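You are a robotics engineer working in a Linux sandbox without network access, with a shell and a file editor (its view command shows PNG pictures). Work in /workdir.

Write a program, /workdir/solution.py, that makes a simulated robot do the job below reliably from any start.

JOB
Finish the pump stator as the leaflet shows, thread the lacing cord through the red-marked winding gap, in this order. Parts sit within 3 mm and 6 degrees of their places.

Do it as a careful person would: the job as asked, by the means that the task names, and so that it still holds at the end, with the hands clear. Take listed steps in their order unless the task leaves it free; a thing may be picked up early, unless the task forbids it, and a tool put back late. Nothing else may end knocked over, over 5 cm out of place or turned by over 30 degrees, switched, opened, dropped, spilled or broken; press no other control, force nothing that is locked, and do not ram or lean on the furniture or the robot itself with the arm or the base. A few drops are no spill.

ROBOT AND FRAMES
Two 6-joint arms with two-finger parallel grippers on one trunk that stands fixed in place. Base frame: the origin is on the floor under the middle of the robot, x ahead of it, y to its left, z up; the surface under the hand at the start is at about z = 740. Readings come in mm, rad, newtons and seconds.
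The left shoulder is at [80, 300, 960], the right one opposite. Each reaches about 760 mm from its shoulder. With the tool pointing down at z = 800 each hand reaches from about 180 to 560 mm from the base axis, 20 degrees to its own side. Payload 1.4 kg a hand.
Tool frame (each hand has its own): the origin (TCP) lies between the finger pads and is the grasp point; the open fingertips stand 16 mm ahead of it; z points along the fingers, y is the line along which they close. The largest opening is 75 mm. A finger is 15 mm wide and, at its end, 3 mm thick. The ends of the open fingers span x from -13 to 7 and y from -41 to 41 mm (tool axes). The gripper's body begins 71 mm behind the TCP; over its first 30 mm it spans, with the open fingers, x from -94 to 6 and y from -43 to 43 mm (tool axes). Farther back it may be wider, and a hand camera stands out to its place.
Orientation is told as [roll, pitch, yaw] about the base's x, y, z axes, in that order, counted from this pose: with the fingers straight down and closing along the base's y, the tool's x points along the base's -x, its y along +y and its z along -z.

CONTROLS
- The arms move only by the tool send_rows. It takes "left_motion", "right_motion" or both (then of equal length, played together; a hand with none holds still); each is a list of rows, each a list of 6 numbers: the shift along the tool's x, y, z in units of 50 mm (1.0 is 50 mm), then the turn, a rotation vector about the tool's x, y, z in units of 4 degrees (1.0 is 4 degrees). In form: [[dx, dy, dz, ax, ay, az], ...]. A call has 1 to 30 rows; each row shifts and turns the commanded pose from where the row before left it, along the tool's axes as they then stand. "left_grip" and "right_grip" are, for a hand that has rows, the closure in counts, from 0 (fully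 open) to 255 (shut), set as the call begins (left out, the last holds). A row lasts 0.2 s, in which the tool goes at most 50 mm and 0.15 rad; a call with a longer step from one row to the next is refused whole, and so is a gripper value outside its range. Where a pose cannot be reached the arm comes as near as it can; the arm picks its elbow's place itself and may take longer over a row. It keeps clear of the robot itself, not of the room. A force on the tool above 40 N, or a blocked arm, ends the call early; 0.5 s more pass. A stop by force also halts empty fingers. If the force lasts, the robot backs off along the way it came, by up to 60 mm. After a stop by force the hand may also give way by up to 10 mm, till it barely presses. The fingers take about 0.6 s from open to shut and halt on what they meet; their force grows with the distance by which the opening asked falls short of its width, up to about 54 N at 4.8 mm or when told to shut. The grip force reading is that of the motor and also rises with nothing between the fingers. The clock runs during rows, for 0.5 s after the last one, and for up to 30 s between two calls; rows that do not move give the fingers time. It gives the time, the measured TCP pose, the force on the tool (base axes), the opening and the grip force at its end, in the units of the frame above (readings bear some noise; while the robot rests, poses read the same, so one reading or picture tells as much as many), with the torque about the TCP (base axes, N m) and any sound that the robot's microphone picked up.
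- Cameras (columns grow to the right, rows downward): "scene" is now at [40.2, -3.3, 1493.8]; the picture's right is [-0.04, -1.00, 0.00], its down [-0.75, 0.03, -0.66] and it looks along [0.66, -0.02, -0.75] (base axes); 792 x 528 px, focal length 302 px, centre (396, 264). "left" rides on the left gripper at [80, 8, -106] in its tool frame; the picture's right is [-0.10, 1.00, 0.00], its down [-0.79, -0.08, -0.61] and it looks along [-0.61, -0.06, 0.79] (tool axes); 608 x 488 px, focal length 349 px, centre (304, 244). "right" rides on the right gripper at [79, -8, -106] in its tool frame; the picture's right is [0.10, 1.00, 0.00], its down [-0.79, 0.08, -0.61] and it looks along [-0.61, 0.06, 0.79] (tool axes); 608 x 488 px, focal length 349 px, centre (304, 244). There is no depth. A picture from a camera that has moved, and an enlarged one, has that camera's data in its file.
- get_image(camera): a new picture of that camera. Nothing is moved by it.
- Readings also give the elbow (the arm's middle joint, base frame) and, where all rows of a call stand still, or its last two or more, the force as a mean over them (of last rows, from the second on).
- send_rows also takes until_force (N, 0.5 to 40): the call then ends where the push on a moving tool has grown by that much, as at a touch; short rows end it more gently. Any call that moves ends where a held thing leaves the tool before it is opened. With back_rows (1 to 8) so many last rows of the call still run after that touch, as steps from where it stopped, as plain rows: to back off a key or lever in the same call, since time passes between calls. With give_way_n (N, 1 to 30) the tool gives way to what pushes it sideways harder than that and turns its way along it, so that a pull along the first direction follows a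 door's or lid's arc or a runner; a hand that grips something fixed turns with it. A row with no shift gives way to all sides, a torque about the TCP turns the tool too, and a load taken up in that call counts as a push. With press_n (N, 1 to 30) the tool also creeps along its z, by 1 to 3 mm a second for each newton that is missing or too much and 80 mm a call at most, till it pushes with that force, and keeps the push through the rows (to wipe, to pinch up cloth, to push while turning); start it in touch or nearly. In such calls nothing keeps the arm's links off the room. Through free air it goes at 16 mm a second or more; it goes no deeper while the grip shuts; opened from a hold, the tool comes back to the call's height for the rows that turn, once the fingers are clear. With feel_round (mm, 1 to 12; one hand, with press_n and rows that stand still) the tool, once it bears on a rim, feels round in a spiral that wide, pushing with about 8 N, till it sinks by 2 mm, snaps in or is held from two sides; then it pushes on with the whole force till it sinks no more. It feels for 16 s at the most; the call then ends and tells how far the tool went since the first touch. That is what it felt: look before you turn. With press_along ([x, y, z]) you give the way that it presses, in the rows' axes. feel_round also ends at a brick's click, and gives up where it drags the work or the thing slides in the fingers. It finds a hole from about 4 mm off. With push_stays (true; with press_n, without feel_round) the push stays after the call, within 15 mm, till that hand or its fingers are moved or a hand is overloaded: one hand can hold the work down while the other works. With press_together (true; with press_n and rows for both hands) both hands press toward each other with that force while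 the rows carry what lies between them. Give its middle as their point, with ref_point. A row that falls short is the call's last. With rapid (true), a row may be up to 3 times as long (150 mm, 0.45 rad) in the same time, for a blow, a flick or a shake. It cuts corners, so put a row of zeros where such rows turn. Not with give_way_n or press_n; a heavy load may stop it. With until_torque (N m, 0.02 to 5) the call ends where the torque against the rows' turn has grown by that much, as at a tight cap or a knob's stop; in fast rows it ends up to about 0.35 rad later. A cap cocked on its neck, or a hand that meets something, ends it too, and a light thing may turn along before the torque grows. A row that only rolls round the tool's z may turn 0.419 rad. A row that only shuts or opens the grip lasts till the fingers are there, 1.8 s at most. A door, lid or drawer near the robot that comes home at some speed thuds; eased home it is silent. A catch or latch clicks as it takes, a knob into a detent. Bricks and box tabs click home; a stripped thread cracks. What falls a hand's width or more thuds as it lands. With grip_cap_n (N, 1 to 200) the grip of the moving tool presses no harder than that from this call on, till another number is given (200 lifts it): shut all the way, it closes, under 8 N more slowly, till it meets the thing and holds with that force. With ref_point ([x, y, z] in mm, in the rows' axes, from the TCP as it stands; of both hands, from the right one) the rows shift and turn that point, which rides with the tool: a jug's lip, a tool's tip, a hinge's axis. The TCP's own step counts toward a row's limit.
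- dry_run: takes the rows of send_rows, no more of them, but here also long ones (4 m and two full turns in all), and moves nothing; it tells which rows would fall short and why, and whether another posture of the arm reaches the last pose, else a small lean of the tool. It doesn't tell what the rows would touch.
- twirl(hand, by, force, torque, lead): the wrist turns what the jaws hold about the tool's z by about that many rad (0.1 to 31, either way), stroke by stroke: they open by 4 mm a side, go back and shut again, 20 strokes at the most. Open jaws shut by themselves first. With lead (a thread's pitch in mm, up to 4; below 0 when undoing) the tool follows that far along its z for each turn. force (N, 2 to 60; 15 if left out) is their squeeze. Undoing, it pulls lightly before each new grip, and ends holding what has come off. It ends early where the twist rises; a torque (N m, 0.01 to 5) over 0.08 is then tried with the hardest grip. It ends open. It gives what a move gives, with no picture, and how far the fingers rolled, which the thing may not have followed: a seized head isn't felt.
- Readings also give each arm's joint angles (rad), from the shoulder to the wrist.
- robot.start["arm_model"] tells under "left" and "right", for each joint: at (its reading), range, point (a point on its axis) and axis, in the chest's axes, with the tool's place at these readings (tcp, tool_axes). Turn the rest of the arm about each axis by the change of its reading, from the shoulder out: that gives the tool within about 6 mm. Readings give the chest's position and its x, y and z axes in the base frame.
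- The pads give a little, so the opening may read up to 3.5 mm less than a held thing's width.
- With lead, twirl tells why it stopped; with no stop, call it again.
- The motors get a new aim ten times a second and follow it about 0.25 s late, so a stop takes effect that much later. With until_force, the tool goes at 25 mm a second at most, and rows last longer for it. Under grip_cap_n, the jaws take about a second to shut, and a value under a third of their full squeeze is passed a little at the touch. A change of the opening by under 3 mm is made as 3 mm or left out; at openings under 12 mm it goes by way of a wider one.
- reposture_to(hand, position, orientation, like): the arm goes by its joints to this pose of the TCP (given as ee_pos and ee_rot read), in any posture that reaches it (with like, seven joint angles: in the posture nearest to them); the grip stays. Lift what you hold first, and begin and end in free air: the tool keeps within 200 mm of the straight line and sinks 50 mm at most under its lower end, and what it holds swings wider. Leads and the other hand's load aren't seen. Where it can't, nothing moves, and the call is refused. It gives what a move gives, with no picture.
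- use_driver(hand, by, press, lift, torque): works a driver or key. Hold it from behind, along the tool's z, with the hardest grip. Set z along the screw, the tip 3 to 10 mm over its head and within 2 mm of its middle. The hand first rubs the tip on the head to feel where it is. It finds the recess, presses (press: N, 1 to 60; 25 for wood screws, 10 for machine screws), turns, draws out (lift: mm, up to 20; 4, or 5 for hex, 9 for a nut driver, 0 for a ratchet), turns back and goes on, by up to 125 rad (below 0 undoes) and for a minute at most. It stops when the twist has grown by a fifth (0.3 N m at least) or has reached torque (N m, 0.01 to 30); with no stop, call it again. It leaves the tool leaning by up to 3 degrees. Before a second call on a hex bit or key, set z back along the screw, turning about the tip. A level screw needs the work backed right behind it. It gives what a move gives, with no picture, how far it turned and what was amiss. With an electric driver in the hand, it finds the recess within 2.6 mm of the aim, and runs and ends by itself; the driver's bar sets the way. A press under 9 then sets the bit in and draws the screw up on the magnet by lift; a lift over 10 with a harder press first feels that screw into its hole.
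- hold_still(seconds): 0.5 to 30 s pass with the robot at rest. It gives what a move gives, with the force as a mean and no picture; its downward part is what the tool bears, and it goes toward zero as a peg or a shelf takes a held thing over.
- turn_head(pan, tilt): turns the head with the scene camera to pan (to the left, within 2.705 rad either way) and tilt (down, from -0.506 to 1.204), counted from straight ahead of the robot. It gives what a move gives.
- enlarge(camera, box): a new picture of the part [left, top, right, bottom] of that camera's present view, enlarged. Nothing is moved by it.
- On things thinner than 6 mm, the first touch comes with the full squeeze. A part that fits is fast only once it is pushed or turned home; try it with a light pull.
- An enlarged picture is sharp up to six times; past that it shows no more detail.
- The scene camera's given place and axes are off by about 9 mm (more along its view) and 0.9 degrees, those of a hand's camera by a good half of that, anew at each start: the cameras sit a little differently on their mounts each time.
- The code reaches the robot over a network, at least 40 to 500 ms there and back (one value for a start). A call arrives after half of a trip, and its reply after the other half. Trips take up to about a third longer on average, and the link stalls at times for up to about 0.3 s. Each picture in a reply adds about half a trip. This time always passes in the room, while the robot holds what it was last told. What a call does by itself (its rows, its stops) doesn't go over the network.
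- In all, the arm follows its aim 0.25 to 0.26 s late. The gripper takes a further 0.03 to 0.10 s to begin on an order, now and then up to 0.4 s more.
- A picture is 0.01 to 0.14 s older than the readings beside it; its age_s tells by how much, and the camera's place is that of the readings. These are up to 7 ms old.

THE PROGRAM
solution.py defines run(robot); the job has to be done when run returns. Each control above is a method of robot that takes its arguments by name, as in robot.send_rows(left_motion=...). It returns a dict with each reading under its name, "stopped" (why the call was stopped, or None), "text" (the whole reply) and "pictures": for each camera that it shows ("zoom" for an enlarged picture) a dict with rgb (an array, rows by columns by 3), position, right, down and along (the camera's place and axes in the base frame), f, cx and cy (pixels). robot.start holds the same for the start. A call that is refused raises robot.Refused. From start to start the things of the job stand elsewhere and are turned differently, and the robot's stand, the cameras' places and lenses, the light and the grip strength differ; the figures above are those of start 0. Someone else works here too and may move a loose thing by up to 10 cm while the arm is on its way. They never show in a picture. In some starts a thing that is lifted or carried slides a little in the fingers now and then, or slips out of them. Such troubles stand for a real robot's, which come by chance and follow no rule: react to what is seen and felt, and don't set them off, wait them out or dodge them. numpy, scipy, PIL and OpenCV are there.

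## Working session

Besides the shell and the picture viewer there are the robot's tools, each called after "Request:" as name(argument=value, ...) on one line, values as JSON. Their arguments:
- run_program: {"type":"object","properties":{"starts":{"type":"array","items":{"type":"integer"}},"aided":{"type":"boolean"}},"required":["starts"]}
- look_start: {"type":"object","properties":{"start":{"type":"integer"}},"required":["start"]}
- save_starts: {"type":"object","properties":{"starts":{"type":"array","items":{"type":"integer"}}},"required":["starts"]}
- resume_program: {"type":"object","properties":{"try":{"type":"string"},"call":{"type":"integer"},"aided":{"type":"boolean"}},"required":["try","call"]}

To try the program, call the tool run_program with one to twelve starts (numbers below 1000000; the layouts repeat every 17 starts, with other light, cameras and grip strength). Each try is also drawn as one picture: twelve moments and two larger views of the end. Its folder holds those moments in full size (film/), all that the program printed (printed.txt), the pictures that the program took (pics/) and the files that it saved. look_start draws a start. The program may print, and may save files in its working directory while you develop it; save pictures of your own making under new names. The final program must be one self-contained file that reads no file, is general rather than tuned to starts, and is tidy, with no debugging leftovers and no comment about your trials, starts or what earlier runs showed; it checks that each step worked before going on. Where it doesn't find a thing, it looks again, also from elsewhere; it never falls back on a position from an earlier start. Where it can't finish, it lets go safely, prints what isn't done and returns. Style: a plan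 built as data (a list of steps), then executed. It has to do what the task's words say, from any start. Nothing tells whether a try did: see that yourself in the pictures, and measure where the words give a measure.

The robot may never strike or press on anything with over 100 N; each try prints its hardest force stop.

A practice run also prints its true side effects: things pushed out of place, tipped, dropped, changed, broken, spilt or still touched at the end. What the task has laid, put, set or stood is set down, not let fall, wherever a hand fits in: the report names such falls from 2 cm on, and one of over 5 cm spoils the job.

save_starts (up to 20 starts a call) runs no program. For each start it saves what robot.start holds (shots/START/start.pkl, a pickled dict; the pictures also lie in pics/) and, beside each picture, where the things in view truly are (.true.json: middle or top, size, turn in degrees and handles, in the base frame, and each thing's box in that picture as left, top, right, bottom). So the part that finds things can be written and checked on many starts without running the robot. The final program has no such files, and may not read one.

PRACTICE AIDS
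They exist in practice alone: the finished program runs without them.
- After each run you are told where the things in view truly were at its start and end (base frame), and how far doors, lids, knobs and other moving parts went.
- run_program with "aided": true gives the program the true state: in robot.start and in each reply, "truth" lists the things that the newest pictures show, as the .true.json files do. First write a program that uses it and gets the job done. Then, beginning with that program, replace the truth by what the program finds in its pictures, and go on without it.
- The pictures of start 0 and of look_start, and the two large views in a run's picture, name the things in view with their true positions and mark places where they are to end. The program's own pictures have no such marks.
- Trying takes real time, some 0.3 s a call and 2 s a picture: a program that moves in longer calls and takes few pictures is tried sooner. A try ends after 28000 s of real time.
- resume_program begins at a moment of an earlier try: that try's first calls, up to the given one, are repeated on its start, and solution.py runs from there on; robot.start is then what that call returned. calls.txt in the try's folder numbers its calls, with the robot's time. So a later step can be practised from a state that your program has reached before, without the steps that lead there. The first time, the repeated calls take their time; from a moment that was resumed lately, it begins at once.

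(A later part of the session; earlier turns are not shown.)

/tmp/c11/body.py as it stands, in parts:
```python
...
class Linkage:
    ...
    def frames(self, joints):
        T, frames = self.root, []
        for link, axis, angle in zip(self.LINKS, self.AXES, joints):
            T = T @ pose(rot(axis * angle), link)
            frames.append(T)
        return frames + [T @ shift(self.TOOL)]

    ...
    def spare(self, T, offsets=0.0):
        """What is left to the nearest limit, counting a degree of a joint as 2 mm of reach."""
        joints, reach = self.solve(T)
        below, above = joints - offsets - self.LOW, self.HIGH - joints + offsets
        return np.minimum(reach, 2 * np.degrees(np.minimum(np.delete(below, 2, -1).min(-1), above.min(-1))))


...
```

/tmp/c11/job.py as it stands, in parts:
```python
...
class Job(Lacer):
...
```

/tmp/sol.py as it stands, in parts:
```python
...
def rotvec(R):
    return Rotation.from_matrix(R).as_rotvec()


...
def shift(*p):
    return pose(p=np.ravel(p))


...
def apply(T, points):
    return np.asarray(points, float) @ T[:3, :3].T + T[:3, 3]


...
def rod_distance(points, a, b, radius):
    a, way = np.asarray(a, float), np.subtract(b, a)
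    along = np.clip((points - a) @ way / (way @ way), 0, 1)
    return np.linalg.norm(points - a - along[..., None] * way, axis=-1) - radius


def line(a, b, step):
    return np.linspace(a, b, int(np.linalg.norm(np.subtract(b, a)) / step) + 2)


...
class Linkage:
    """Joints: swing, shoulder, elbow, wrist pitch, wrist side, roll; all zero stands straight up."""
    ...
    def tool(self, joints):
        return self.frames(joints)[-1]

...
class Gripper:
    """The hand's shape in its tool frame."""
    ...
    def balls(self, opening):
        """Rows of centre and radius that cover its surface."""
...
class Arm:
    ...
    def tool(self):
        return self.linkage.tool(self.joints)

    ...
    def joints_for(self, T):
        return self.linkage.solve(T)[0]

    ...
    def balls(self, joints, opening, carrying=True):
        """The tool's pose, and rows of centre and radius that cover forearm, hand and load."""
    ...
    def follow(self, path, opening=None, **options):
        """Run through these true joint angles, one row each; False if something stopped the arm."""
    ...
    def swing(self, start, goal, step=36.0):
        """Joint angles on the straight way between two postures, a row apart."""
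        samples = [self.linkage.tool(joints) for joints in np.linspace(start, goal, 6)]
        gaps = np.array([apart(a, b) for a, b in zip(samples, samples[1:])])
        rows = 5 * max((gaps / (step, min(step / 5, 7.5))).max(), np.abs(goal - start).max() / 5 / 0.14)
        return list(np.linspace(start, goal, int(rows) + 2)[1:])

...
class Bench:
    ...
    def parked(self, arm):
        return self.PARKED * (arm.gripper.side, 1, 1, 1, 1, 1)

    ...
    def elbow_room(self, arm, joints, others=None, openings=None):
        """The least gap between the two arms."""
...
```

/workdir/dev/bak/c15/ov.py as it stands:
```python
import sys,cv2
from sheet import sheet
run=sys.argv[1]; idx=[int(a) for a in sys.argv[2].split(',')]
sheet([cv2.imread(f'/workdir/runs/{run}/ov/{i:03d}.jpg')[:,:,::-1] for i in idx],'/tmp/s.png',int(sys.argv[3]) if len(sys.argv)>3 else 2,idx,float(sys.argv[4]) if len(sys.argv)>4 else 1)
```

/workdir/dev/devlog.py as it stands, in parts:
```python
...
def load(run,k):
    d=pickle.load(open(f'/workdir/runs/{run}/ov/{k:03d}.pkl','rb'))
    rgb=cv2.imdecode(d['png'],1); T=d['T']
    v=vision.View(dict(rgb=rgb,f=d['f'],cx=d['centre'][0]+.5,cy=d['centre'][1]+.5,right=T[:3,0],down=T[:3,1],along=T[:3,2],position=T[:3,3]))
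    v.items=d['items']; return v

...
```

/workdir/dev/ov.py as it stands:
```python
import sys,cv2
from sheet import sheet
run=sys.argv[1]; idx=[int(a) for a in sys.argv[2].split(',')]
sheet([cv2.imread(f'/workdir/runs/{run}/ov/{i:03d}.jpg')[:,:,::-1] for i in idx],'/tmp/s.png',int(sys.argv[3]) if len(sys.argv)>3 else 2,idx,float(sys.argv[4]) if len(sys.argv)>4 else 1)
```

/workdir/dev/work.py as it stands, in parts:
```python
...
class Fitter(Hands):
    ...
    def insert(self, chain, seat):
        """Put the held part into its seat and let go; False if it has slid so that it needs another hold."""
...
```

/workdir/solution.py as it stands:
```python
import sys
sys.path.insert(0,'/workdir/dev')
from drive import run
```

```bash
cd /workdir/dev; cat bench.py; ./py ov.py 050_start211 260,262,264 3 0.8
```

```text
from arm import *

# ---------------------------------------------------------------- the bench: what stands where, and ways round it


class Bench:
    """Everything is told in the stator's frame. The room behind and to the left of the corner LEAFLET is kept clear."""

    LEAFLET = (125.0, -300.0)
    PARKED = np.radians([35, 5, 88, 87, 0, 0])
    DETOURS = ((50, 0), (25, 50), (110, 20), (70, 110), (190, 50), (0, 70), (150, 160))

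    def __init__(self, robot):
        self.robot = robot
        self.arms = [Arm(robot, "left"), Arm(robot, "right")]
        self.arms[0].partner, self.arms[1].partner = self.arms[::-1]
        self.calibration = Calibration(self.arms)
        self.stator = Stator()
        self.parts, self.racks = [], {}
        self.chance = np.random.default_rng(0)

    def parked(self, arm):
        return self.PARKED * (arm.gripper.side, 1, 1, 1, 1, 1)

    @property
    def boxes(self):
        """The middles and half sizes of the boxes that make up the racks."""
        return [box for rack in self.racks.values() for box in rack]

    @property
    def holder(self):
        return next((arm for arm in self.arms if arm.held), None)

    def nearest(self, point):
        return min(self.arms, key=lambda arm: np.linalg.norm(arm.linkage.root[:3, 3] - point))

    def standing(self, without=()):
        away = [*without, *(arm.held for arm in self.arms)]
        return [part for part in self.parts if part not in away and not part.lost]

    def gap(self, balls, without=()):
        """From these balls to the nearest thing on the bench, as far as that is under 30 mm."""
        points, radii = balls[:, :3], balls[:, 3]
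        from_leaflet = np.maximum(self.LEAFLET[0] - points[:, 0], self.LEAFLET[1] - points[:, 1])
        gap = min(30, (np.minimum(points[:, 2] - BENCH, from_leaflet) - radii).min())
        things = [(self.stator.distance, HERE, np.zeros(3), (97, 97, 95))] if self.stator not in without else []
        things += [(part.distance, part.T, part.middle, part.half + 2) for part in self.standing(without)]
        things += [(None, HERE, *box) for box in self.boxes]
        for measure, T, middle, half in things:
            near = (np.abs(points - apply(T, middle)) - np.abs(T[:3, :3]) @ half).max(1) < gap + radii
            if near.any():
                local = apply(inv(T), points[near])
                gap = min(gap, ((measure(local) if measure else box_distance(local, middle, half)) - radii[near]).min())
        return gap

    def clearance(self, arm, joints, opening=None, without=(), carrying=True):
        """The least gap between this arm, in this posture, and the things on the bench."""
        opening = arm.opening if opening is None else opening
        T, balls = arm.balls(joints, opening, carrying)
        gap = self.gap(balls, without)
        if arm.held and carrying:
            gap = min(gap, arm.held.CORD - np.linalg.norm(apply(T @ arm.in_hand, Z * arm.held.LENGTH) - Stator.KNOT))
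        spots = np.vstack([self.stator.spots] + [apply(part.T, part.spots) for part in self.standing(without)
                                                 if np.linalg.norm(part.centre - T[:3, 3]) < 200])
        return min(gap, arm.gripper.distance(apply(inv(T), spots), opening).min() - 1.5)

    def elbow_room(self, arm, joints, others=None, openings=None):
        """The least gap between the two arms."""
        other = arm.partner
        sides = list(zip((arm, other), (joints, other.joints if others is None else others),
                         openings or (arm.opening, other.opening)))
        gaps = []
        for first, second in (sides, sides[::-1]):
            balls = first[0].balls(*first[1:], carrying=openings is None)[1]
            gaps.append((second[0].distance(balls[:, :3], *second[1:]) - balls[:, 3]).min())
        return min(gaps)

    def route(self, arm, goal):
        """A short clear way by the joints from where the arm is told to be to the goal, or None."""
        start = arm.told + arm.offsets
        gap = min(14, 0.7 * min(self.clearance(arm, start), self.clearance(arm, goal)) - 0.5)
        room = min(25, 0.7 * min(self.elbow_room(arm, start), self.elbow_room(arm, goal)) - 0.5)
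        tools = [shift(Z * lift) @ arm.linkage.tool(end) @ shift(-Z * back) for end in (start, goal) for lift, back in self.DETOURS]
        tools = np.array(tools + [nudged(T, self.chance.normal(0, spread(35, 20))) for T in tools * 8])
        stops = np.vstack([start, goal, self.parked(arm), arm.joints_for(tools)[arm.spare(tools) > 2]])
        lengths = np.abs((stops[:, None] - stops) * (3, 3, 2, 1, 1, 0.5)).max(-1) + 0.3

        def free(joints):
            return self.clearance(arm, joints) > gap and self.elbow_room(arm, joints) > room

        queue, done = [(lengths[0, 1], 0, [0])], set()
        for _ in range(1500):
            while queue and queue[0][2][-1] in done:
                heapq.heappop(queue)
            if not queue:
                break
            _, length, way = heapq.heappop(queue)
            if way[1:] and not free(stops[way[-1]]):
                done.add(way[-1])
            elif not way[1:] or all(map(free, self.chance.permutation(arm.swing(*stops[way[-2:]], 12)))):
                if way[-1] == 1:
                    log("route", way, _, gap, room)
                    return [joints for a, b in zip(stops[way], stops[way[1:]]) for joints in arm.swing(a, b) + [b]][:-1]
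                done.add(way[-1])
                for k, step in enumerate(lengths[way[-1]]):
                    heapq.heappush(queue, (length + step + (k != 1) * 1.5 * lengths[k, 1], length + step, way + [k]))
        return None

    def park(self, arm):
        self.travel(arm, self.parked(arm))

    def withdraw(self, arm):
        """Take a hand away from whatever it is near, by the roomiest straight way."""
        if self.clearance(arm, arm.joints) > 15 and self.elbow_room(arm, arm.joints) > 25:
            return
        back, outward = -arm.tool[:3, 2], unit(arm.tool[:3, 3] * (1, 1, 0))

        def room(way):
            tools = np.array([shift(way * distance) @ arm.tool for distance in range(5, 56, 10)])
            gaps = [min(self.clearance(arm, joints), self.elbow_room(arm, joints), 8) for joints in arm.joints_for(tools)]
            return sum(gaps) + min(arm.spare(tools).min(), 0)

        way = max((Z, back, unit(Z + back), outward, unit(Z - outward)), key=room)
        arm.glide(shift(way * 55) @ arm.tool, 6)

    def travel(self, arm, goal, opening=None, insist=True):
        """Take the arm to these joint angles, sending the other arm aside if it is in the way."""
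        other = arm.partner
        if opening is None and np.abs(arm.told + arm.offsets - goal).max() < 0.01:
            return
        movable = insist and not other.held and np.abs(other.joints - self.parked(other)).max() > 0.1
        path = None if movable and self.elbow_room(arm, goal) < 70 else self.route(arm, goal)
        if path is None and movable:
            self.travel(other, self.parked(other), insist=False)
            path = self.route(arm, goal)
        if path is None:
            raise Unreachable(f"no clear way for the {arm.name} arm")
        arm.untrim()
        if not arm.follow(path + [goal] * 4, opening):
            raise Trouble(f"the {arm.name} arm was stopped: {arm.stopped}")
```

View /tmp/s.png

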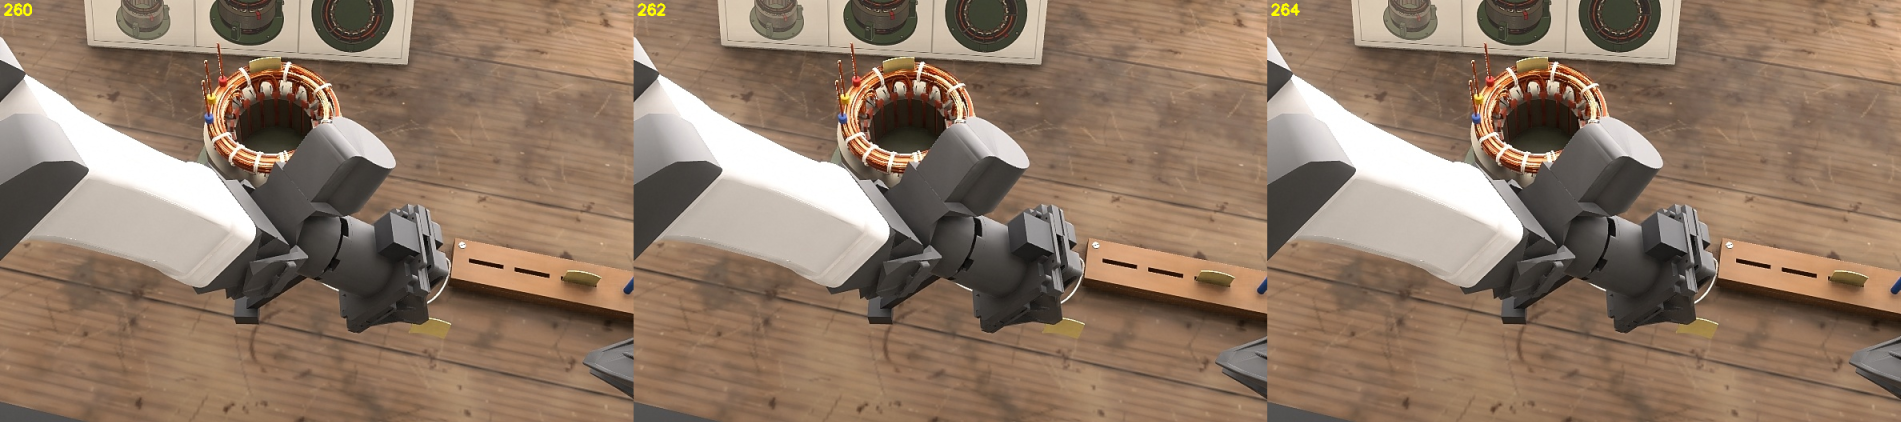

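```bash
cd /workdir/dev; sed -n 1,95p body.py; ./py - <<'E'
import devlog,pickle,builtins,traceback
devlog.STATE['offline']=True
from job import *
for c in (387,389,392,395):
    j=pickle.load(open(f'/workdir/runs/050_start211/cp/{c}.pkl','rb'))
    a=j.arms[1]
    print(c,np.degrees(a.read).round(1),[f[:3,3].round() for f in a.on_base.frames(a.read)][2:], a.spare(a.tool))
E
grep -l "robot's body" /workdir/runs/*/log.txt
```

```text
from shapes import *

# ---------------------------------------------------------------- the arm's build


class Linkage:
    """Joints: swing, shoulder, elbow, wrist pitch, wrist side, roll; all zero stands straight up."""

    LINKS = ((0, 0, 0), (20.0, 0, 0), (0, 0, 264.0), (0, 0, 252.2), (0, 0, 73.8), (0, 0, 0))
    AXES = (Z, Y, Y, Y, X, Z)
    TOOL = (43.5, 0, 166.7)
    LOW = np.array([-2.5, -1.5, 0.0, -1.29, -1.53, -2.05])
    HIGH = np.array([2.5, 2.05, 2.8, 1.77, 1.53, 2.05])
    TRUNK = 70.0

    def __init__(self, root):
        self.root = root

    def frames(self, joints):
        T, frames = self.root, []
        for link, axis, angle in zip(self.LINKS, self.AXES, joints):
            T = T @ pose(rot(axis * angle), link)
            frames.append(T)
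        return frames + [T @ shift(self.TOOL)]

    def tool(self, joints):
        return self.frames(joints)[-1]

    def solve(self, T):
        """The joint angles for tool poses, and how many mm the wrist could go farther out or nearer to the trunk."""
        upper, fore, last = (link[2] for link in self.LINKS[2:5])
        T = inv(self.root) @ T
        x, y, z = (T[..., :3, :] @ np.r_[np.negative(self.TOOL), 1]).T
        swing = np.arctan2(y, x)
        north, west, upward = (T[..., k, :3].T for k in range(3))
        forward, sideways = north * np.cos(swing) + west * np.sin(swing), west * np.cos(swing) - north * np.sin(swing)
        pitch = np.pi - np.arctan2(forward[2], -upward[2])
        side, roll = -np.arcsin(np.clip(sideways[2], -1, 1)), np.arctan2(sideways[0], sideways[1])
        ahead, up = np.hypot(x, y) - self.LINKS[1][0] - last * np.sin(pitch), z - last * np.cos(pitch)
        span = np.hypot(ahead, up)
        elbow = np.arccos(np.clip((span ** 2 - upper ** 2 - fore ** 2) / (2 * upper * fore), -1, 1))
        shoulder = np.arctan2(ahead, up) - np.arctan2(fore * np.sin(elbow), upper + fore * np.cos(elbow))
        reach = np.minimum(upper + fore - span, np.minimum(x, x - last * np.sin(pitch) * np.cos(swing)) - self.TRUNK)
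        return np.stack([swing, shoulder, elbow, pitch - shoulder - elbow, side, roll], -1), reach

    def spare(self, T, offsets=0.0):
        """What is left to the nearest limit, counting a degree of a joint as 2 mm of reach."""
        joints, reach = self.solve(T)
        below, above = joints - offsets - self.LOW, self.HIGH - joints + offsets
        return np.minimum(reach, 2 * np.degrees(np.minimum(np.delete(below, 2, -1).min(-1), above.min(-1))))


class Gripper:
    """The hand's shape in its tool frame."""

    FRONT, TIP, ROOT = 7.0, 16.0, -71.0
    BACK = ((-71, -47, -35, -19, -1, 16), (-88, -88, -64, -42, -24, -4.2))
    THICK = ((-71, -45, -40, -10.2, 16), (22, 22, 20.4, 7.9, 3.3))
    BODY = ((-44, 0, -79), (50, 43, 8))
    SHUT_TIP = level_ring((5.6, 3.3), 16) + X * 1.4
    MOTOR = ((-43.5, 0, -110), (-43.5, 0, -175), 31)

    def __init__(self, side):
        self.side = side
        self.camera = np.array([90, 8 * side, -120.0])
        self.stick = (self.camera * (0, 1, 1) - X * 15, self.camera, 6)
        self.stored = {}

    def balls(self, opening):
        """Rows of centre and radius that cover its surface."""
        opening = round(opening)
        if opening not in self.stored:
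            skin = []
            for z in np.r_[np.arange(self.TIP, -14, -2.0), np.arange(-14, self.ROOT, -3.0)]:
                back, thick = np.interp(z, *self.BACK), np.interp(z, *self.THICK)
                rim = [line((self.FRONT, 0, z), (self.FRONT, thick, z), 3),
                       line((self.FRONT, thick, z), (back, thick, z), 3 if z > -14 else 9),
                       line((back, thick, z), (back, 0, z), 4)]
                skin += [(np.vstack(rim) + Y * opening / 2) * (1, side, 1) for side in (-1, 1)]
            middle, half = np.array(self.BODY)
            corners = [middle + half * (x, y, 1) for x, y in ((1, 1), (1, -1), (-1, -1), (-1, 1), (1, 1))]
            skin += [line(a, b, 4) - Z * drop for a, b in zip(corners, corners[1:]) for drop in (0, 8, 16)]
            skin = np.vstack(skin)
            rods = [(line(a, b, radius / 2), radius) for a, b, radius in (self.MOTOR, self.stick)]
            rods.append((self.camera[None], 16))
            self.stored[opening] = np.vstack([np.c_[skin, np.zeros(len(skin))]]
                                             + [np.c_[spots, np.full(len(spots), r)] for spots, r in rods])
        return self.stored[opening]

    def distance(self, points, opening):
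        x, y, z = points.T
        beside = np.abs(y) - opening / 2
        finger = np.max([x - self.FRONT, (np.interp(z, *self.BACK) - x) * 0.65, -beside,
                         (beside - np.interp(z, *self.THICK)) * 0.92, z - self.TIP, self.ROOT - z], 0)
        return np.min([finger, box_distance(points, *self.BODY), rod_distance(points, *self.MOTOR),
387 [-35.2   5.4  87.2  90.1   2.5  -0.9] [array([  97., -326., 1223.]), array([ 303., -471., 1211.]), array([ 300., -469., 1137.]), array([ 300., -469., 1137.]), array([ 253., -446.,  973.])] 22.55306958012299
389 [ -6.6  13.3 144.   -9.7 -44.9  26.1] [array([ 140., -309., 1217.]), array([ 237., -321.,  984.]), array([ 276., -325.,  922.]), array([ 276., -325.,  922.]), array([ 314., -197.,  813.])] 32.85409215290374
392 [ -6.6  13.4 144.  -10.1 -45.1  26.6] [array([ 141., -309., 1217.]), array([ 237., -320.,  984.]), array([ 276., -325.,  922.]), array([ 276., -325.,  922.]), array([ 315., -197.,  813.])] 32.757528604283024
395 [ -6.6  13.4 144.1 -10.2 -45.   26.6] [array([ 140., -309., 1217.]), array([ 237., -320.,  984.]), array([ 276., -325.,  922.]), array([ 276., -325.,  922.]), array([ 315., -197.,  813.])] 32.729653459892134
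/workdir/runs/031_start159/log.txt
/workdir/runs/050_start211/log.txt
```

```bash
cd /workdir; grep -B3 -A1 "robot's body" runs/031_start159/log.txt | cut -c1-200 | head; cat > dev/e13.py <<'E'
import devlog,builtins,traceback,pickle
from job import *
def run(robot):
    job=Job(robot); rng=np.random.default_rng(int(abs(robot.start['right_ee_pos'][0]*1000+robot.start['left_ee_pos'][2]*77)))
    for a in job.arms: a.follow(a.swing(a.told,job.parked(a))+[job.parked(a)]*2)
    arm=job.arms[1]; out=[]
    while len(out)<500:
        q=np.radians(rng.uniform((-70,-45,95,-74,-87,-117),(80,90,160,101,87,117)))
        T=arm.linkage.tool(q)
        if arm.spare(T)<2 or np.abs(arm.joints_for(T)-q).max()>0.01: continue
        b=arm.balls(q,75)[1]
        if (b[:,2]-b[:,3]).min()<745 or job.elbow_room(arm,q)<20: continue
        s=inv(arm.aim)@T
        try: r=robot.dry_run(right_motion=[[*(s[:3,3]/50),*(np.degrees(rotvec(s[:3,:3]))/4)]])['text']
        except robot.Refused as e: r='REFUSED '+str(e)
        out.append((q,r))
    pickle.dump(out,open('dry.pkl','wb'))
E
printf "import sys\nsys.path.insert(0,'/workdir/dev')\nfrom e13 import run\n" > solution.py
```

```text
  149 c56 t161 study [(0, (0.75), (0.98), ([-192.2, -159.5,  -95.3]), ([-1.  ,  0.06, -0.01])), (0, (0.96), (1.0), ([-192.5, -159.5,  -92.9]), ([ 1.  , -0.02,  0.01])), (0, (0.43), (0.43), ([-188.1, -
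  149 c56 t161 vantage right 1.00 1 [-185.04   66.9   117.34] 
  149 c56 t161 route [0, 1] 2.83 14 25 
  153 c57 t169 TEXT ["right hand out of reach, approached as far as the arm can: row 13 (row 13: the arm would meet the robot's body; short by 4.0 mm and 0.035 rad)"] 
  153 c58 t169 TROUBLE the right arm was stopped: out of reach Traceback (most recent call last):
```

Request:
run_program(starts=[2,7,10], aided=true)

```text
start 2: the program ran to its end; ended at 132 s after 502 calls; force stops 0; side effects: none; picture: runs/051_start2/film.png
truly, at the start (base frame, mm): slot wedge middle [496.0, 315.0, 779.0], turned -90.0 degrees; slot wedge middle [496.0, 279.0, 779.0], turned -90.0 degrees; slot wedge middle [496.0, 243.0, 779.0], turned -90.0 degrees; slot wedge middle [496.0, 207.0, 779.0], turned -90.0 degrees; slot wedge middle [496.0, 171.0, 779.0], turned -90.0 degrees; slot wedge middle [496.0, 135.0, 779.0], turned -90.0 degrees; phase separator middle [475.0, -250.0, 766.0], turned -90.0 degrees; phase separator middle [475.0, -298.0, 766.0], turned -90.0 degrees; phase separator middle [475.0, -346.0, 766.0], turned -90.0 degrees; red lead sleeve middle [475.0, -432.0, 782.0], turned -90.0 degrees; yellow lead sleeve middle [475.0, -469.0, 782.0], turned -90.0 degrees; blue lead sleeve middle [475.0, -395.0, 782.0], turned -90.0 degrees; lacing cord middle [453.0, -103.0, 772.0]; red-marked winding gap top [504.0, -46.0, 843.0], turned -45.0 degrees; lacing bodkin middle [481.0, -153.0, 755.0], turned -86.0 degrees; yellow patch lead middle [450.0, 499.0, 743.0]
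truly, at the end (base frame, mm): slot wedge middle [496.0, 315.0, 779.0], turned -90.0 degrees; slot wedge middle [496.0, 279.0, 779.0], turned -90.0 degrees; slot wedge middle [496.0, 243.0, 779.0], turned -90.0 degrees; slot wedge middle [496.0, 207.0, 779.0], turned -90.0 degrees; slot wedge middle [496.0, 171.0, 779.0], turned -90.0 degrees; slot wedge middle [496.0, 135.0, 779.0], turned -90.0 degrees; phase separator middle [475.0, -250.0, 766.0], turned -90.0 degrees; phase separator middle [475.0, -298.0, 766.0], turned -90.0 degrees; phase separator middle [475.0, -346.0, 766.0], turned -90.0 degrees; red lead sleeve middle [475.0, -432.0, 782.0], turned -90.0 degrees; yellow lead sleeve middle [475.0, -469.0, 782.0], turned -90.0 degrees; blue lead sleeve middle [475.0, -395.0, 782.0], turned -90.0 degrees; lacing cord middle [453.0, -103.0, 772.0]; red-marked winding gap top [504.0, -46.0, 843.0], turned -45.0 degrees; yellow patch lead middle [450.0, 499.0, 743.0]; yellow plug middle [424.0, 610.0, 746.0], turned 0.0 degrees

start 7: the program ran to its end; ended at 173 s after 502 calls; force stops 0; side effects: none; picture: runs/051_start7/film.png
truly, at the start (base frame, mm): slot wedge middle [446.0, 465.0, 779.0], turned -90.0 degrees; slot wedge middle [446.0, 429.0, 779.0], turned -90.0 degrees; slot wedge middle [446.0, 393.0, 779.0], turned -90.0 degrees; slot wedge middle [446.0, 357.0, 779.0], turned -90.0 degrees; slot wedge middle [446.0, 321.0, 779.0], turned -90.0 degrees; slot wedge middle [446.0, 285.0, 779.0], turned -90.0 degrees; phase separator middle [425.0, -100.0, 766.0], turned -90.0 degrees; phase separator middle [425.0, -148.0, 766.0], turned -90.0 degrees; phase separator middle [425.0, -196.0, 766.0], turned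 -90.0 degrees; red lead sleeve middle [425.0, -282.0, 782.0], turned -90.0 degrees; yellow lead sleeve middle [425.0, -319.0, 782.0], turned -90.0 degrees; blue lead sleeve middle [425.0, -245.0, 782.0], turned -90.0 degrees; lacing cord middle [400.0, 45.0, 773.0]; red-marked winding gap top [454.0, 104.0, 843.0], turned -45.0 degrees; lacing bodkin middle [419.0, -19.0, 755.0], turned -89.0 degrees; pump stator leaflet middle [764.0, 241.0, 873.0], turned -82.0 degrees
truly, at the end (base frame, mm): slot wedge middle [446.0, 465.0, 779.0], turned -90.0 degrees; slot wedge middle [446.0, 429.0, 779.0], turned -90.0 degrees; slot wedge middle [446.0, 393.0, 779.0], turned -90.0 degrees; slot wedge middle [446.0, 357.0, 779.0], turned -90.0 degrees; slot wedge middle [446.0, 321.0, 779.0], turned -90.0 degrees; slot wedge middle [446.0, 285.0, 779.0], turned -90.0 degrees; phase separator middle [425.0, -100.0, 766.0], turned -90.0 degrees; phase separator middle [425.0, -148.0, 766.0], turned -90.0 degrees; phase separator middle [425.0, -196.0, 766.0], turned -90.0 degrees; red lead sleeve middle [425.0, -282.0, 782.0], turned -90.0 degrees; yellow lead sleeve middle [425.0, -319.0, 782.0], turned -90.0 degrees; blue lead sleeve middle [425.0, -245.0, 782.0], turned -90.0 degrees; lacing cord middle [400.0, 45.0, 773.0]; red-marked winding gap top [454.0, 104.0, 843.0], turned -45.0 degrees; yellow patch lead middle [400.0, 649.0, 743.0]; blue patch lead middle [500.0, 649.0, 743.0]

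start 10: the program ran to its end; ended at 147 s after 502 calls; force stops 0; side effects: none; picture: runs/051_start10/film.png
truly, at the start (base frame, mm): slot wedge middle [496.0, 265.0, 779.0], turned -90.0 degrees; slot wedge middle [496.0, 229.0, 779.0], turned -90.0 degrees; slot wedge middle [496.0, 193.0, 779.0], turned -90.0 degrees; slot wedge middle [496.0, 157.0, 779.0], turned -90.0 degrees; slot wedge middle [496.0, 121.0, 779.0], turned -90.0 degrees; slot wedge middle [496.0, 85.0, 779.0], turned -90.0 degrees; phase separator middle [475.0, -300.0, 766.0], turned -90.0 degrees; phase separator middle [475.0, -348.0, 766.0], turned -90.0 degrees; phase separator middle [475.0, -396.0, 766.0], turned -90.0 degrees; red lead sleeve middle [475.0, -482.0, 782.0], turned -90.0 degrees; yellow lead sleeve middle [475.0, -519.0, 782.0], turned -90.0 degrees; blue lead sleeve middle [475.0, -445.0, 782.0], turned -90.0 degrees; lacing cord middle [451.0, -154.0, 772.0]; red-marked winding gap top [504.0, -96.0, 843.0], turned -45.0 degrees; yellow patch lead middle [450.0, 449.0, 743.0]; blue patch lead middle [550.0, 449.0, 743.0]
truly, at the end (base frame, mm): slot wedge middle [496.0, 265.0, 779.0], turned -90.0 degrees; slot wedge middle [496.0, 229.0, 779.0], turned -90.0 degrees; slot wedge middle [496.0, 193.0, 779.0], turned -90.0 degrees; slot wedge middle [496.0, 157.0, 779.0], turned -90.0 degrees; slot wedge middle [496.0, 121.0, 779.0], turned -90.0 degrees; slot wedge middle [496.0, 85.0, 779.0], turned -90.0 degrees; phase separator middle [475.0, -300.0, 766.0], turned -90.0 degrees; phase separator middle [475.0, -348.0, 766.0], turned -90.0 degrees; phase separator middle [475.0, -396.0, 766.0], turned -90.0 degrees;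 red lead sleeve middle [475.0, -482.0, 782.0], turned -90.0 degrees; yellow lead sleeve middle [475.0, -519.0, 782.0], turned -90.0 degrees; blue lead sleeve middle [475.0, -445.0, 782.0], turned -90.0 degrees; lacing cord middle [451.0, -154.0, 772.0]; red-marked winding gap top [504.0, -96.0, 843.0], turned -45.0 degrees; yellow patch lead middle [450.0, 449.0, 743.0]; yellow plug middle [424.0, 560.0, 746.0], turned 0.0 degrees
```

```bash
cd /workdir/dev; printf "import sys\nsys.path.insert(0,'/workdir/dev')\nfrom drive import run\n" > ../solution.py; cat > dryan.py <<'E'
import devlog,pickle,glob,re,collections
from job import *
D=[x for f in glob.glob('/workdir/runs/051_*/dry.pkl') for x in pickle.load(open(f,'rb'))]
print(collections.Counter(re.sub(r'-?[0-9.]+','#',t)[:130] for q,t in D).most_common(6))
Q=np.array([q for q,t in D]); bad=np.array(["body" in t or 'itself' in t for q,t in D])
L=Linkage(shift(60,-300,960))
F=np.array([[f[:3,3] for f in L.frames(q)] for q in Q])
import matplotlib; matplotlib.use('Agg'); import matplotlib.pyplot as P
E
./py dryan.py 2>&1 | cut -c1-1200 | tail -5
```

```text
Traceback (most recent call last):
  File "/workdir/dev/dryan.py", line 8, in <module>
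    import matplotlib; matplotlib.use('Agg'); import matplotlib.pyplot as P
    ^^^^^^^^^^^^^^^^^
ModuleNotFoundError: No module named 'matplotlib'
```

```bash
cd /workdir/dev; sed -i '$d' dryan.py; cat >> dryan.py <<'E'
if __name__=='__main__':
  print(bad.sum(),len(bad))
  Qd=np.degrees(Q)
  for e in range(95,160,5):
    print(e,' '.join((lambda m:f'{bad[m].sum():2d}/{m.sum():<3d}')((Qd[:,2]>=e)&(Qd[:,2]<e+5)&(Qd[:,3]>=p)&(Qd[:,3]<p+20)) for p in range(-80,100,20)))
E
./py dryan.py 2>&1 | cut -c1-1200
```

```text
[('every row is in reach', 1059), ("right hand would fall short: row # (row #: the arm would meet the robot's body; short by # mm and # rad; no clear posture reaches ", 272), ('right hand would fall short: row # (row #: joint # at its end (# is at the shoulder); short by # mm and # rad; another posture of ', 120), ('right hand would fall short: row # (row #: joint # at its end (# is at the shoulder); short by # mm and # rad; no clear posture re', 26), ("right hand would fall short: row # (row #: the arm would meet the robot's body; short by # mm and # rad; another posture of the ar", 17), ("right hand would fall short: row # (row #: the arm can't take that pose from this posture; short by # mm and # rad; another postur", 4)]
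289 1500
95  0/16   0/10   0/21   0/14   0/15   1/14   0/14   0/15   0/14 
100  1/13   0/14   1/21   0/13   0/16   0/12   1/11   0/15   2/18 
105  0/16   0/12   1/17   0/17   0/25   0/18   0/15   4/20   3/17 
110  0/11   0/16   0/16   0/12   1/21   0/11   0/16   3/25   2/7  
115  0/9    0/18   0/23   0/15   0/8    1/17   1/17   1/12  12/28 
120  1/14   0/14   0/8    1/9    0/11   0/12   1/13   6/14   8/15 
125  0/12   0/18   0/13   0/15   0/13   1/11   3/12   6/14   8/16 
130  0/10   0/9    0/13   1/17   2/9    2/12   7/17   9/13   8/15 
135  0/6    0/16   0/12   1/8    2/10   3/10   7/15  12/17  13/19 
140  0/9    1/18   1/18   1/8    5/9    4/9   11/15  18/21  10/14 
145  0/9    0/9    0/13   1/8    4/11   8/15  15/19   9/10   5/6  
150  0/4    3/11   1/11   3/7    2/3    9/12   7/8    7/7    1/1  
155  0/5    2/10   2/6    3/5    4/6    4/5    9/9    1/1    0/0  
```

```bash
cd /workdir/dev; cat > dryan2.py <<'E'
from dryan import *
keep=np.array([('in reach' in t) or ('body' in t and 'no clear' in t) for q,t in D])
Q,bad,F=Q[keep],bad[keep],F[keep]
G=Gripper(-1)
def balls(q):
    fr=L.frames(q); h=G.balls(75); e,w,n=(fr[k][:3,3] for k in (2,3,4))
    return np.c_[apply(fr[-1],h[:,:3]),h[:,3]],np.insert(line(w,n,25),3,52,1),np.insert(line(e,w,25),3,38,1)
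B=[balls(q) for q in Q]
def best(v,name):
    ts=np.sort(v); err=[((v<t)!=bad).sum() for t in ts]; k=np.argmin(err)
    print(name,'thr',round(ts[k]),'errors',err[k],'| worst bad',np.sort(v[bad])[::-1][:12].round(), 'good lost at max', (v[~bad]<v[bad].max()).sum(),'of',(~bad).sum())
if __name__=='__main__':
  best(np.array([(b[0][:,0]-b[0][:,3]).min() for b in B]),'hand x')
  best(np.array([(np.hypot(b[0][:,0]-60,b[0][:,1]+300)-b[0][:,3]).min() for b in B]),'hand radial')
  best(np.array([(np.linalg.norm(b[0][:,:3]-(60,-300,960),axis=1)-b[0][:,3]).min() for b in B]),'hand to root')
  for lo in (960,920,880,840,780):
    best(np.array([(rod_distance(np.vstack(b[:2])[:,:3],np.array([60,-300,961.]),np.array([60,-300,lo]),0)-np.vstack(b[:2])[:,3]).min() for b in B]),f'column {lo}')
E
./py dryan2.py 2>&1 | tail -n +2 | cut -c1-300
```

```text
hand x thr 93 errors 156 | worst bad [158. 157. 153. 151. 150. 149. 146. 145. 140. 138. 137. 136.] good lost at max 334 of 1059
hand radial thr 80 errors 93 | worst bad [372. 303. 303. 301. 259. 252. 219. 212. 206. 203. 200. 190.] good lost at max 1038 of 1059
hand to root thr 85 errors 129 | worst bad [387. 316. 306. 305. 273. 271. 226. 220. 220. 220. 212. 203.] good lost at max 1037 of 1059
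column 960 thr 86 errors 140 | worst bad [298. 293. 273. 252. 238. 226. 225. 220. 213. 176. 175. 174.] good lost at max 996 of 1059
column 920 thr 87 errors 121 | worst bad [293. 287. 264. 252. 238. 220. 217. 210. 208. 174. 169. 168.] good lost at max 969 of 1059
column 880 thr 87 errors 103 | worst bad [293. 281. 259. 252. 238. 219. 214. 206. 203. 174. 169. 168.] good lost at max 969 of 1059
column 840 thr 80 errors 99 | worst bad [293. 279. 259. 252. 238. 219. 214. 206. 203. 174. 169. 167.] good lost at max 969 of 1059
column 780 thr 80 errors 99 | worst bad [293. 279. 259. 252. 238. 219. 214. 206. 203. 174. 169. 167.] good lost at max 969 of 1059
```

```bash
cd /workdir/dev; cat > dryan3.py <<'E'
from dryan2 import *
from scipy.optimize import differential_evolution as de
N=max(len(np.vstack([b[0][::12],b[0][-40:],b[1]])) for b in B)
A=np.array([np.resize(np.vstack([b[0][:-40:12],b[0][-40:],b[1]]),(N,4)) for b in B]); P,R=A[...,:3],A[...,3]
def box(P,c,h):
    d=np.abs(P-c)-h; return np.linalg.norm(np.maximum(d,0),axis=-1)+np.minimum(d.max(-1),0)
def parts(p):
    tx,ty,tr,cr,c0,c1,bx,b0,b1=p
    return [(box(P,(0,0,900),(tx,ty,900))-tr-R).min(1),(box(P,(60,-300,(c0+c1)/2),(0,0,(c1-c0)/2))-cr-R).min(1),(box(P,(0,0,(b0+b1)/2),(bx,330,(b1-b0)/2))-R).min(1)]
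def loss(p):
    d=np.min(parts(p),0); return np.log1p(np.exp(np.clip(np.where(bad,d,-d)/5,-30,8))).sum()
if __name__=='__main__':
  r=de(loss,[(0,150),(0,200),(0,120),(20,120),(700,980),(980,1100),(0,150),(700,940),(940,1000)],maxiter=40,popsize=8,seed=1,polish=False,workers=-1,updating='deferred')
  print(r.x.round(),r.fun); ps=np.array(parts(r.x)); d=ps.min(0)
  print(((d<0)!=bad).sum(), np.bincount(ps.argmin(0)[bad&(d<0)]))
  for k in np.argsort(-d*bad)[:14]: print(round(d[k]),np.degrees(Q[k]).round(),F[k][3].round(),F[k][4].round(),F[k][6].round(), round(L.spare(L.tool(Q[k]))))
E
timeout 550 ./py dryan3.py 2>&1 | tail -n +2 | cut -c1-300
```

```text
[  3. 110.   4.  69. 771. 980. 102. 815. 940.] 318.3628081777601
91 [  0 156  65]
80 [-49.  13. 138.  -8.  -8.  -4.] [ 191. -452.  996.] [ 219. -485.  936.] [ 276. -519.  778.] 44
73 [ -44.   13.  138.   26.   12. -105.] [ 203. -440.  997.] [ 206. -443.  924.] [ 167. -510.  770.] 26
59 [-42.  35. 143.   4. -83.  85.] [ 195. -422.  925.] [ 193. -421.  852.] [ 306. -292.  874.] 10
58 [-30.  33. 137.  27.  56. -66.] [ 240. -404.  931.] [ 220. -393.  861.] [ 109. -514.  809.] 47
52 [-31.  19. 125.  59.  34. -29.] [ 277. -429. 1005.] [ 252. -414.  937.] [ 123. -467.  837.] 70
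51 [-41.  19. 136.  42.  54. -85.] [ 220. -439.  981.] [ 203. -425.  911.] [  81. -530.  851.] 49
48 [ 47.  12. 133.  15.  27.  85.] [ 209. -138. 1011.] [ 226. -119.  942.] [ 290. -104.  783.] 55
45 [ 15.  35. 127.  49. -72. 105.] [ 300. -234.  936.] [ 263. -244.  873.] [220. -78. 856.] 26
41 [-27.  47. 106.  95.  63.  46.] [ 351. -448.  915.] [ 290. -417.  888.] [ 133. -487.  877.] 13
40 [-47.  38. 102.  90.  -5.  24.] [ 295. -551.  976.] [ 257. -510.  928.] [ 176. -378.  852.] 23
38 [ 30.  20. 110.  83.  -3. -15.] [ 323. -147. 1044.] [ 288. -168.  982.] [ 179. -233.  866.] 37
37 [ 61.  37. 104.  90.  32. -57.] [223.  -3. 978.] [196. -53. 931.] [ 249. -205.  870.] 24
35 [ 46.  28. 117.  27. -43. 102.] [260. -91. 987.] [267. -82. 914.] [178.  35. 825.] 30
32 [-19.  23. 123.  69. -22.  46.] [ 310. -386.  993.] [ 270. -372.  933.] [ 197. -251.  833.] 65
```

```bash
cd /workdir/dev; cat > dryan4.py <<'E'
from dryan2 import *
from scipy.optimize import differential_evolution as de
TT=np.array([L.tool(q) for q in Q])
def box(P,c,h):
    d=np.abs(P-c)-h; return np.linalg.norm(np.maximum(d,0),axis=-1)+np.minimum(d.max(-1),0)
def parts(p):
    cx,c0,c1,r,x0,z0,x1,z1,tx,ty,tr=p
    loc=np.c_[np.linspace((x0,0,z0),(x1,0,z1),8),np.ones(8)]
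    P=np.einsum('nij,kj->nki',TT,loc)[...,:3]
    return [(box(P,(cx,-300,(c0+c1)/2),(0,0,abs(c1-c0)/2))-r).min(1),(box(P,(tx,0,900),(0,ty,900))-tr).min(1)]
def loss(p):
    d=np.min(parts(p),0); return np.log1p(np.exp(np.clip(np.where(bad,d,-d)/4,-30,8))).sum()
if __name__=='__main__':
  r=de(loss,[(-60,100),(600,1000),(800,1100),(60,260),(-90,20),(-220,-100),(-90,20),(-90,40),(-100,60),(0,300),(40,300)],maxiter=250,popsize=12,seed=1,polish=False)
  print(r.x.round(),r.fun); ps=np.array(parts(r.x)); d=ps.min(0)
  print(((d<0)!=bad).sum(), np.bincount(ps.argmin(0)[bad&(d<0)]))
  for k in np.argsort(-d*bad)[:10]: print(round(d[k]),np.degrees(Q[k]).round(),F[k][3].round(),F[k][4].round(),F[k][6].round(), round(L.spare(L.tool(Q[k]))))
  print(np.sort(d[~bad])[:10])
E
timeout 550 ./py dryan4.py 2>&1 | tail -n +2 | cut -c1-300
```

```text
[  -6.  756.  801.  259.    8. -124.  -17.  -77.  -94.  299.  215.] 219.31528666301875
57 [232   7]
97 [ 46.  28. 117.  27. -43. 102.] [260. -91. 987.] [267. -82. 914.] [178.  35. 825.] 30
84 [ 63.  16. 113.   9. -37. -59.] [ 192.  -43. 1057.] [ 215.    1. 1002.] [192. 111. 872.] 62
72 [  49.   20.  107.   71.  -59. -103.] [ 265.  -66. 1059.] [250. -82. 989.] [141. -24. 869.] 29
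62 [ 62.  21. 144. -34.  11. -79.] [ 145. -140.  964.] [171. -91. 917.] [290. -25. 810.] 15
60 [ 47.  12. 133.  15.  27.  85.] [ 209. -138. 1011.] [ 226. -119.  942.] [ 290. -104.  783.] 55
57 [ 62.  22. 112.  62.  53.  97.] [ 199.  -34. 1028.] [189. -53. 957.] [ 269. -133.  827.] 42
43 [ 61.  37. 104.  90.  32. -57.] [223.  -3. 978.] [196. -53. 931.] [ 249. -205.  870.] 24
36 [ 15.  35. 127.  49. -72. 105.] [ 300. -234.  936.] [ 263. -244.  873.] [220. -78. 856.] 26
28 [ 56.  30. 109.  61. -34. -12.] [ 238.  -36. 1000.] [224. -57. 931.] [102. -82. 812.] 80
26 [-49.  13. 138.  -8.  -8.  -4.] [ 191. -452.  996.] [ 219. -485.  936.] [ 276. -519.  778.] 44
[-43.93 -37.09 -27.19 -26.15 -20.01 -19.89 -17.79 -14.97 -14.38 -14.37]
```

```bash
cd /workdir/dev; cat > dryan5.py <<'E'
from dryan2 import *
TT=np.array([L.tool(q) for q in Q])
cam=np.einsum('nij,j->ni',TT,[90,-8,-120,1])[:,:3]; tip=TT[:,:3,3]; mot=np.einsum('nij,j->ni',TT,[-43,0,-100,1])[:,:3]
im=np.full((900,1500,3),255,np.uint8)
def dots(P,m,ox):
    for p,b in zip(P[m],bad[m]):
        c=(0,0,255) if b else (0,160,0)
        cv2.circle(im,(int(ox+130+p[0]*0.9),int(250-p[1]*0.6-130)),2,c,-1)
        cv2.circle(im,(int(ox+130+p[0]*0.9),int(890-(p[2]-740)*0.9)),2,c,-1)
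    for x in (0,100,200): cv2.line(im,(int(ox+130+x*.9),0),(int(ox+130+x*.9),900),(200,200,200))
    for y in (0,-300): cv2.line(im,(ox,int(120-y*.6)),(ox+480,int(120-y*.6)),(200,200,200))
    cv2.line(im,(ox,int(890-220*.9)),(ox+480,int(890-220*.9)),(200,200,200))
dots(cam,tip[:,0]>170,0); dots(tip,cam[:,0]>170,500); dots(cam,tip[:,0]>-1000,1000)
cv2.imwrite('/tmp/s.png',im)
E
./py dryan5.py | tail -n +2
```

```text
(no output)
```

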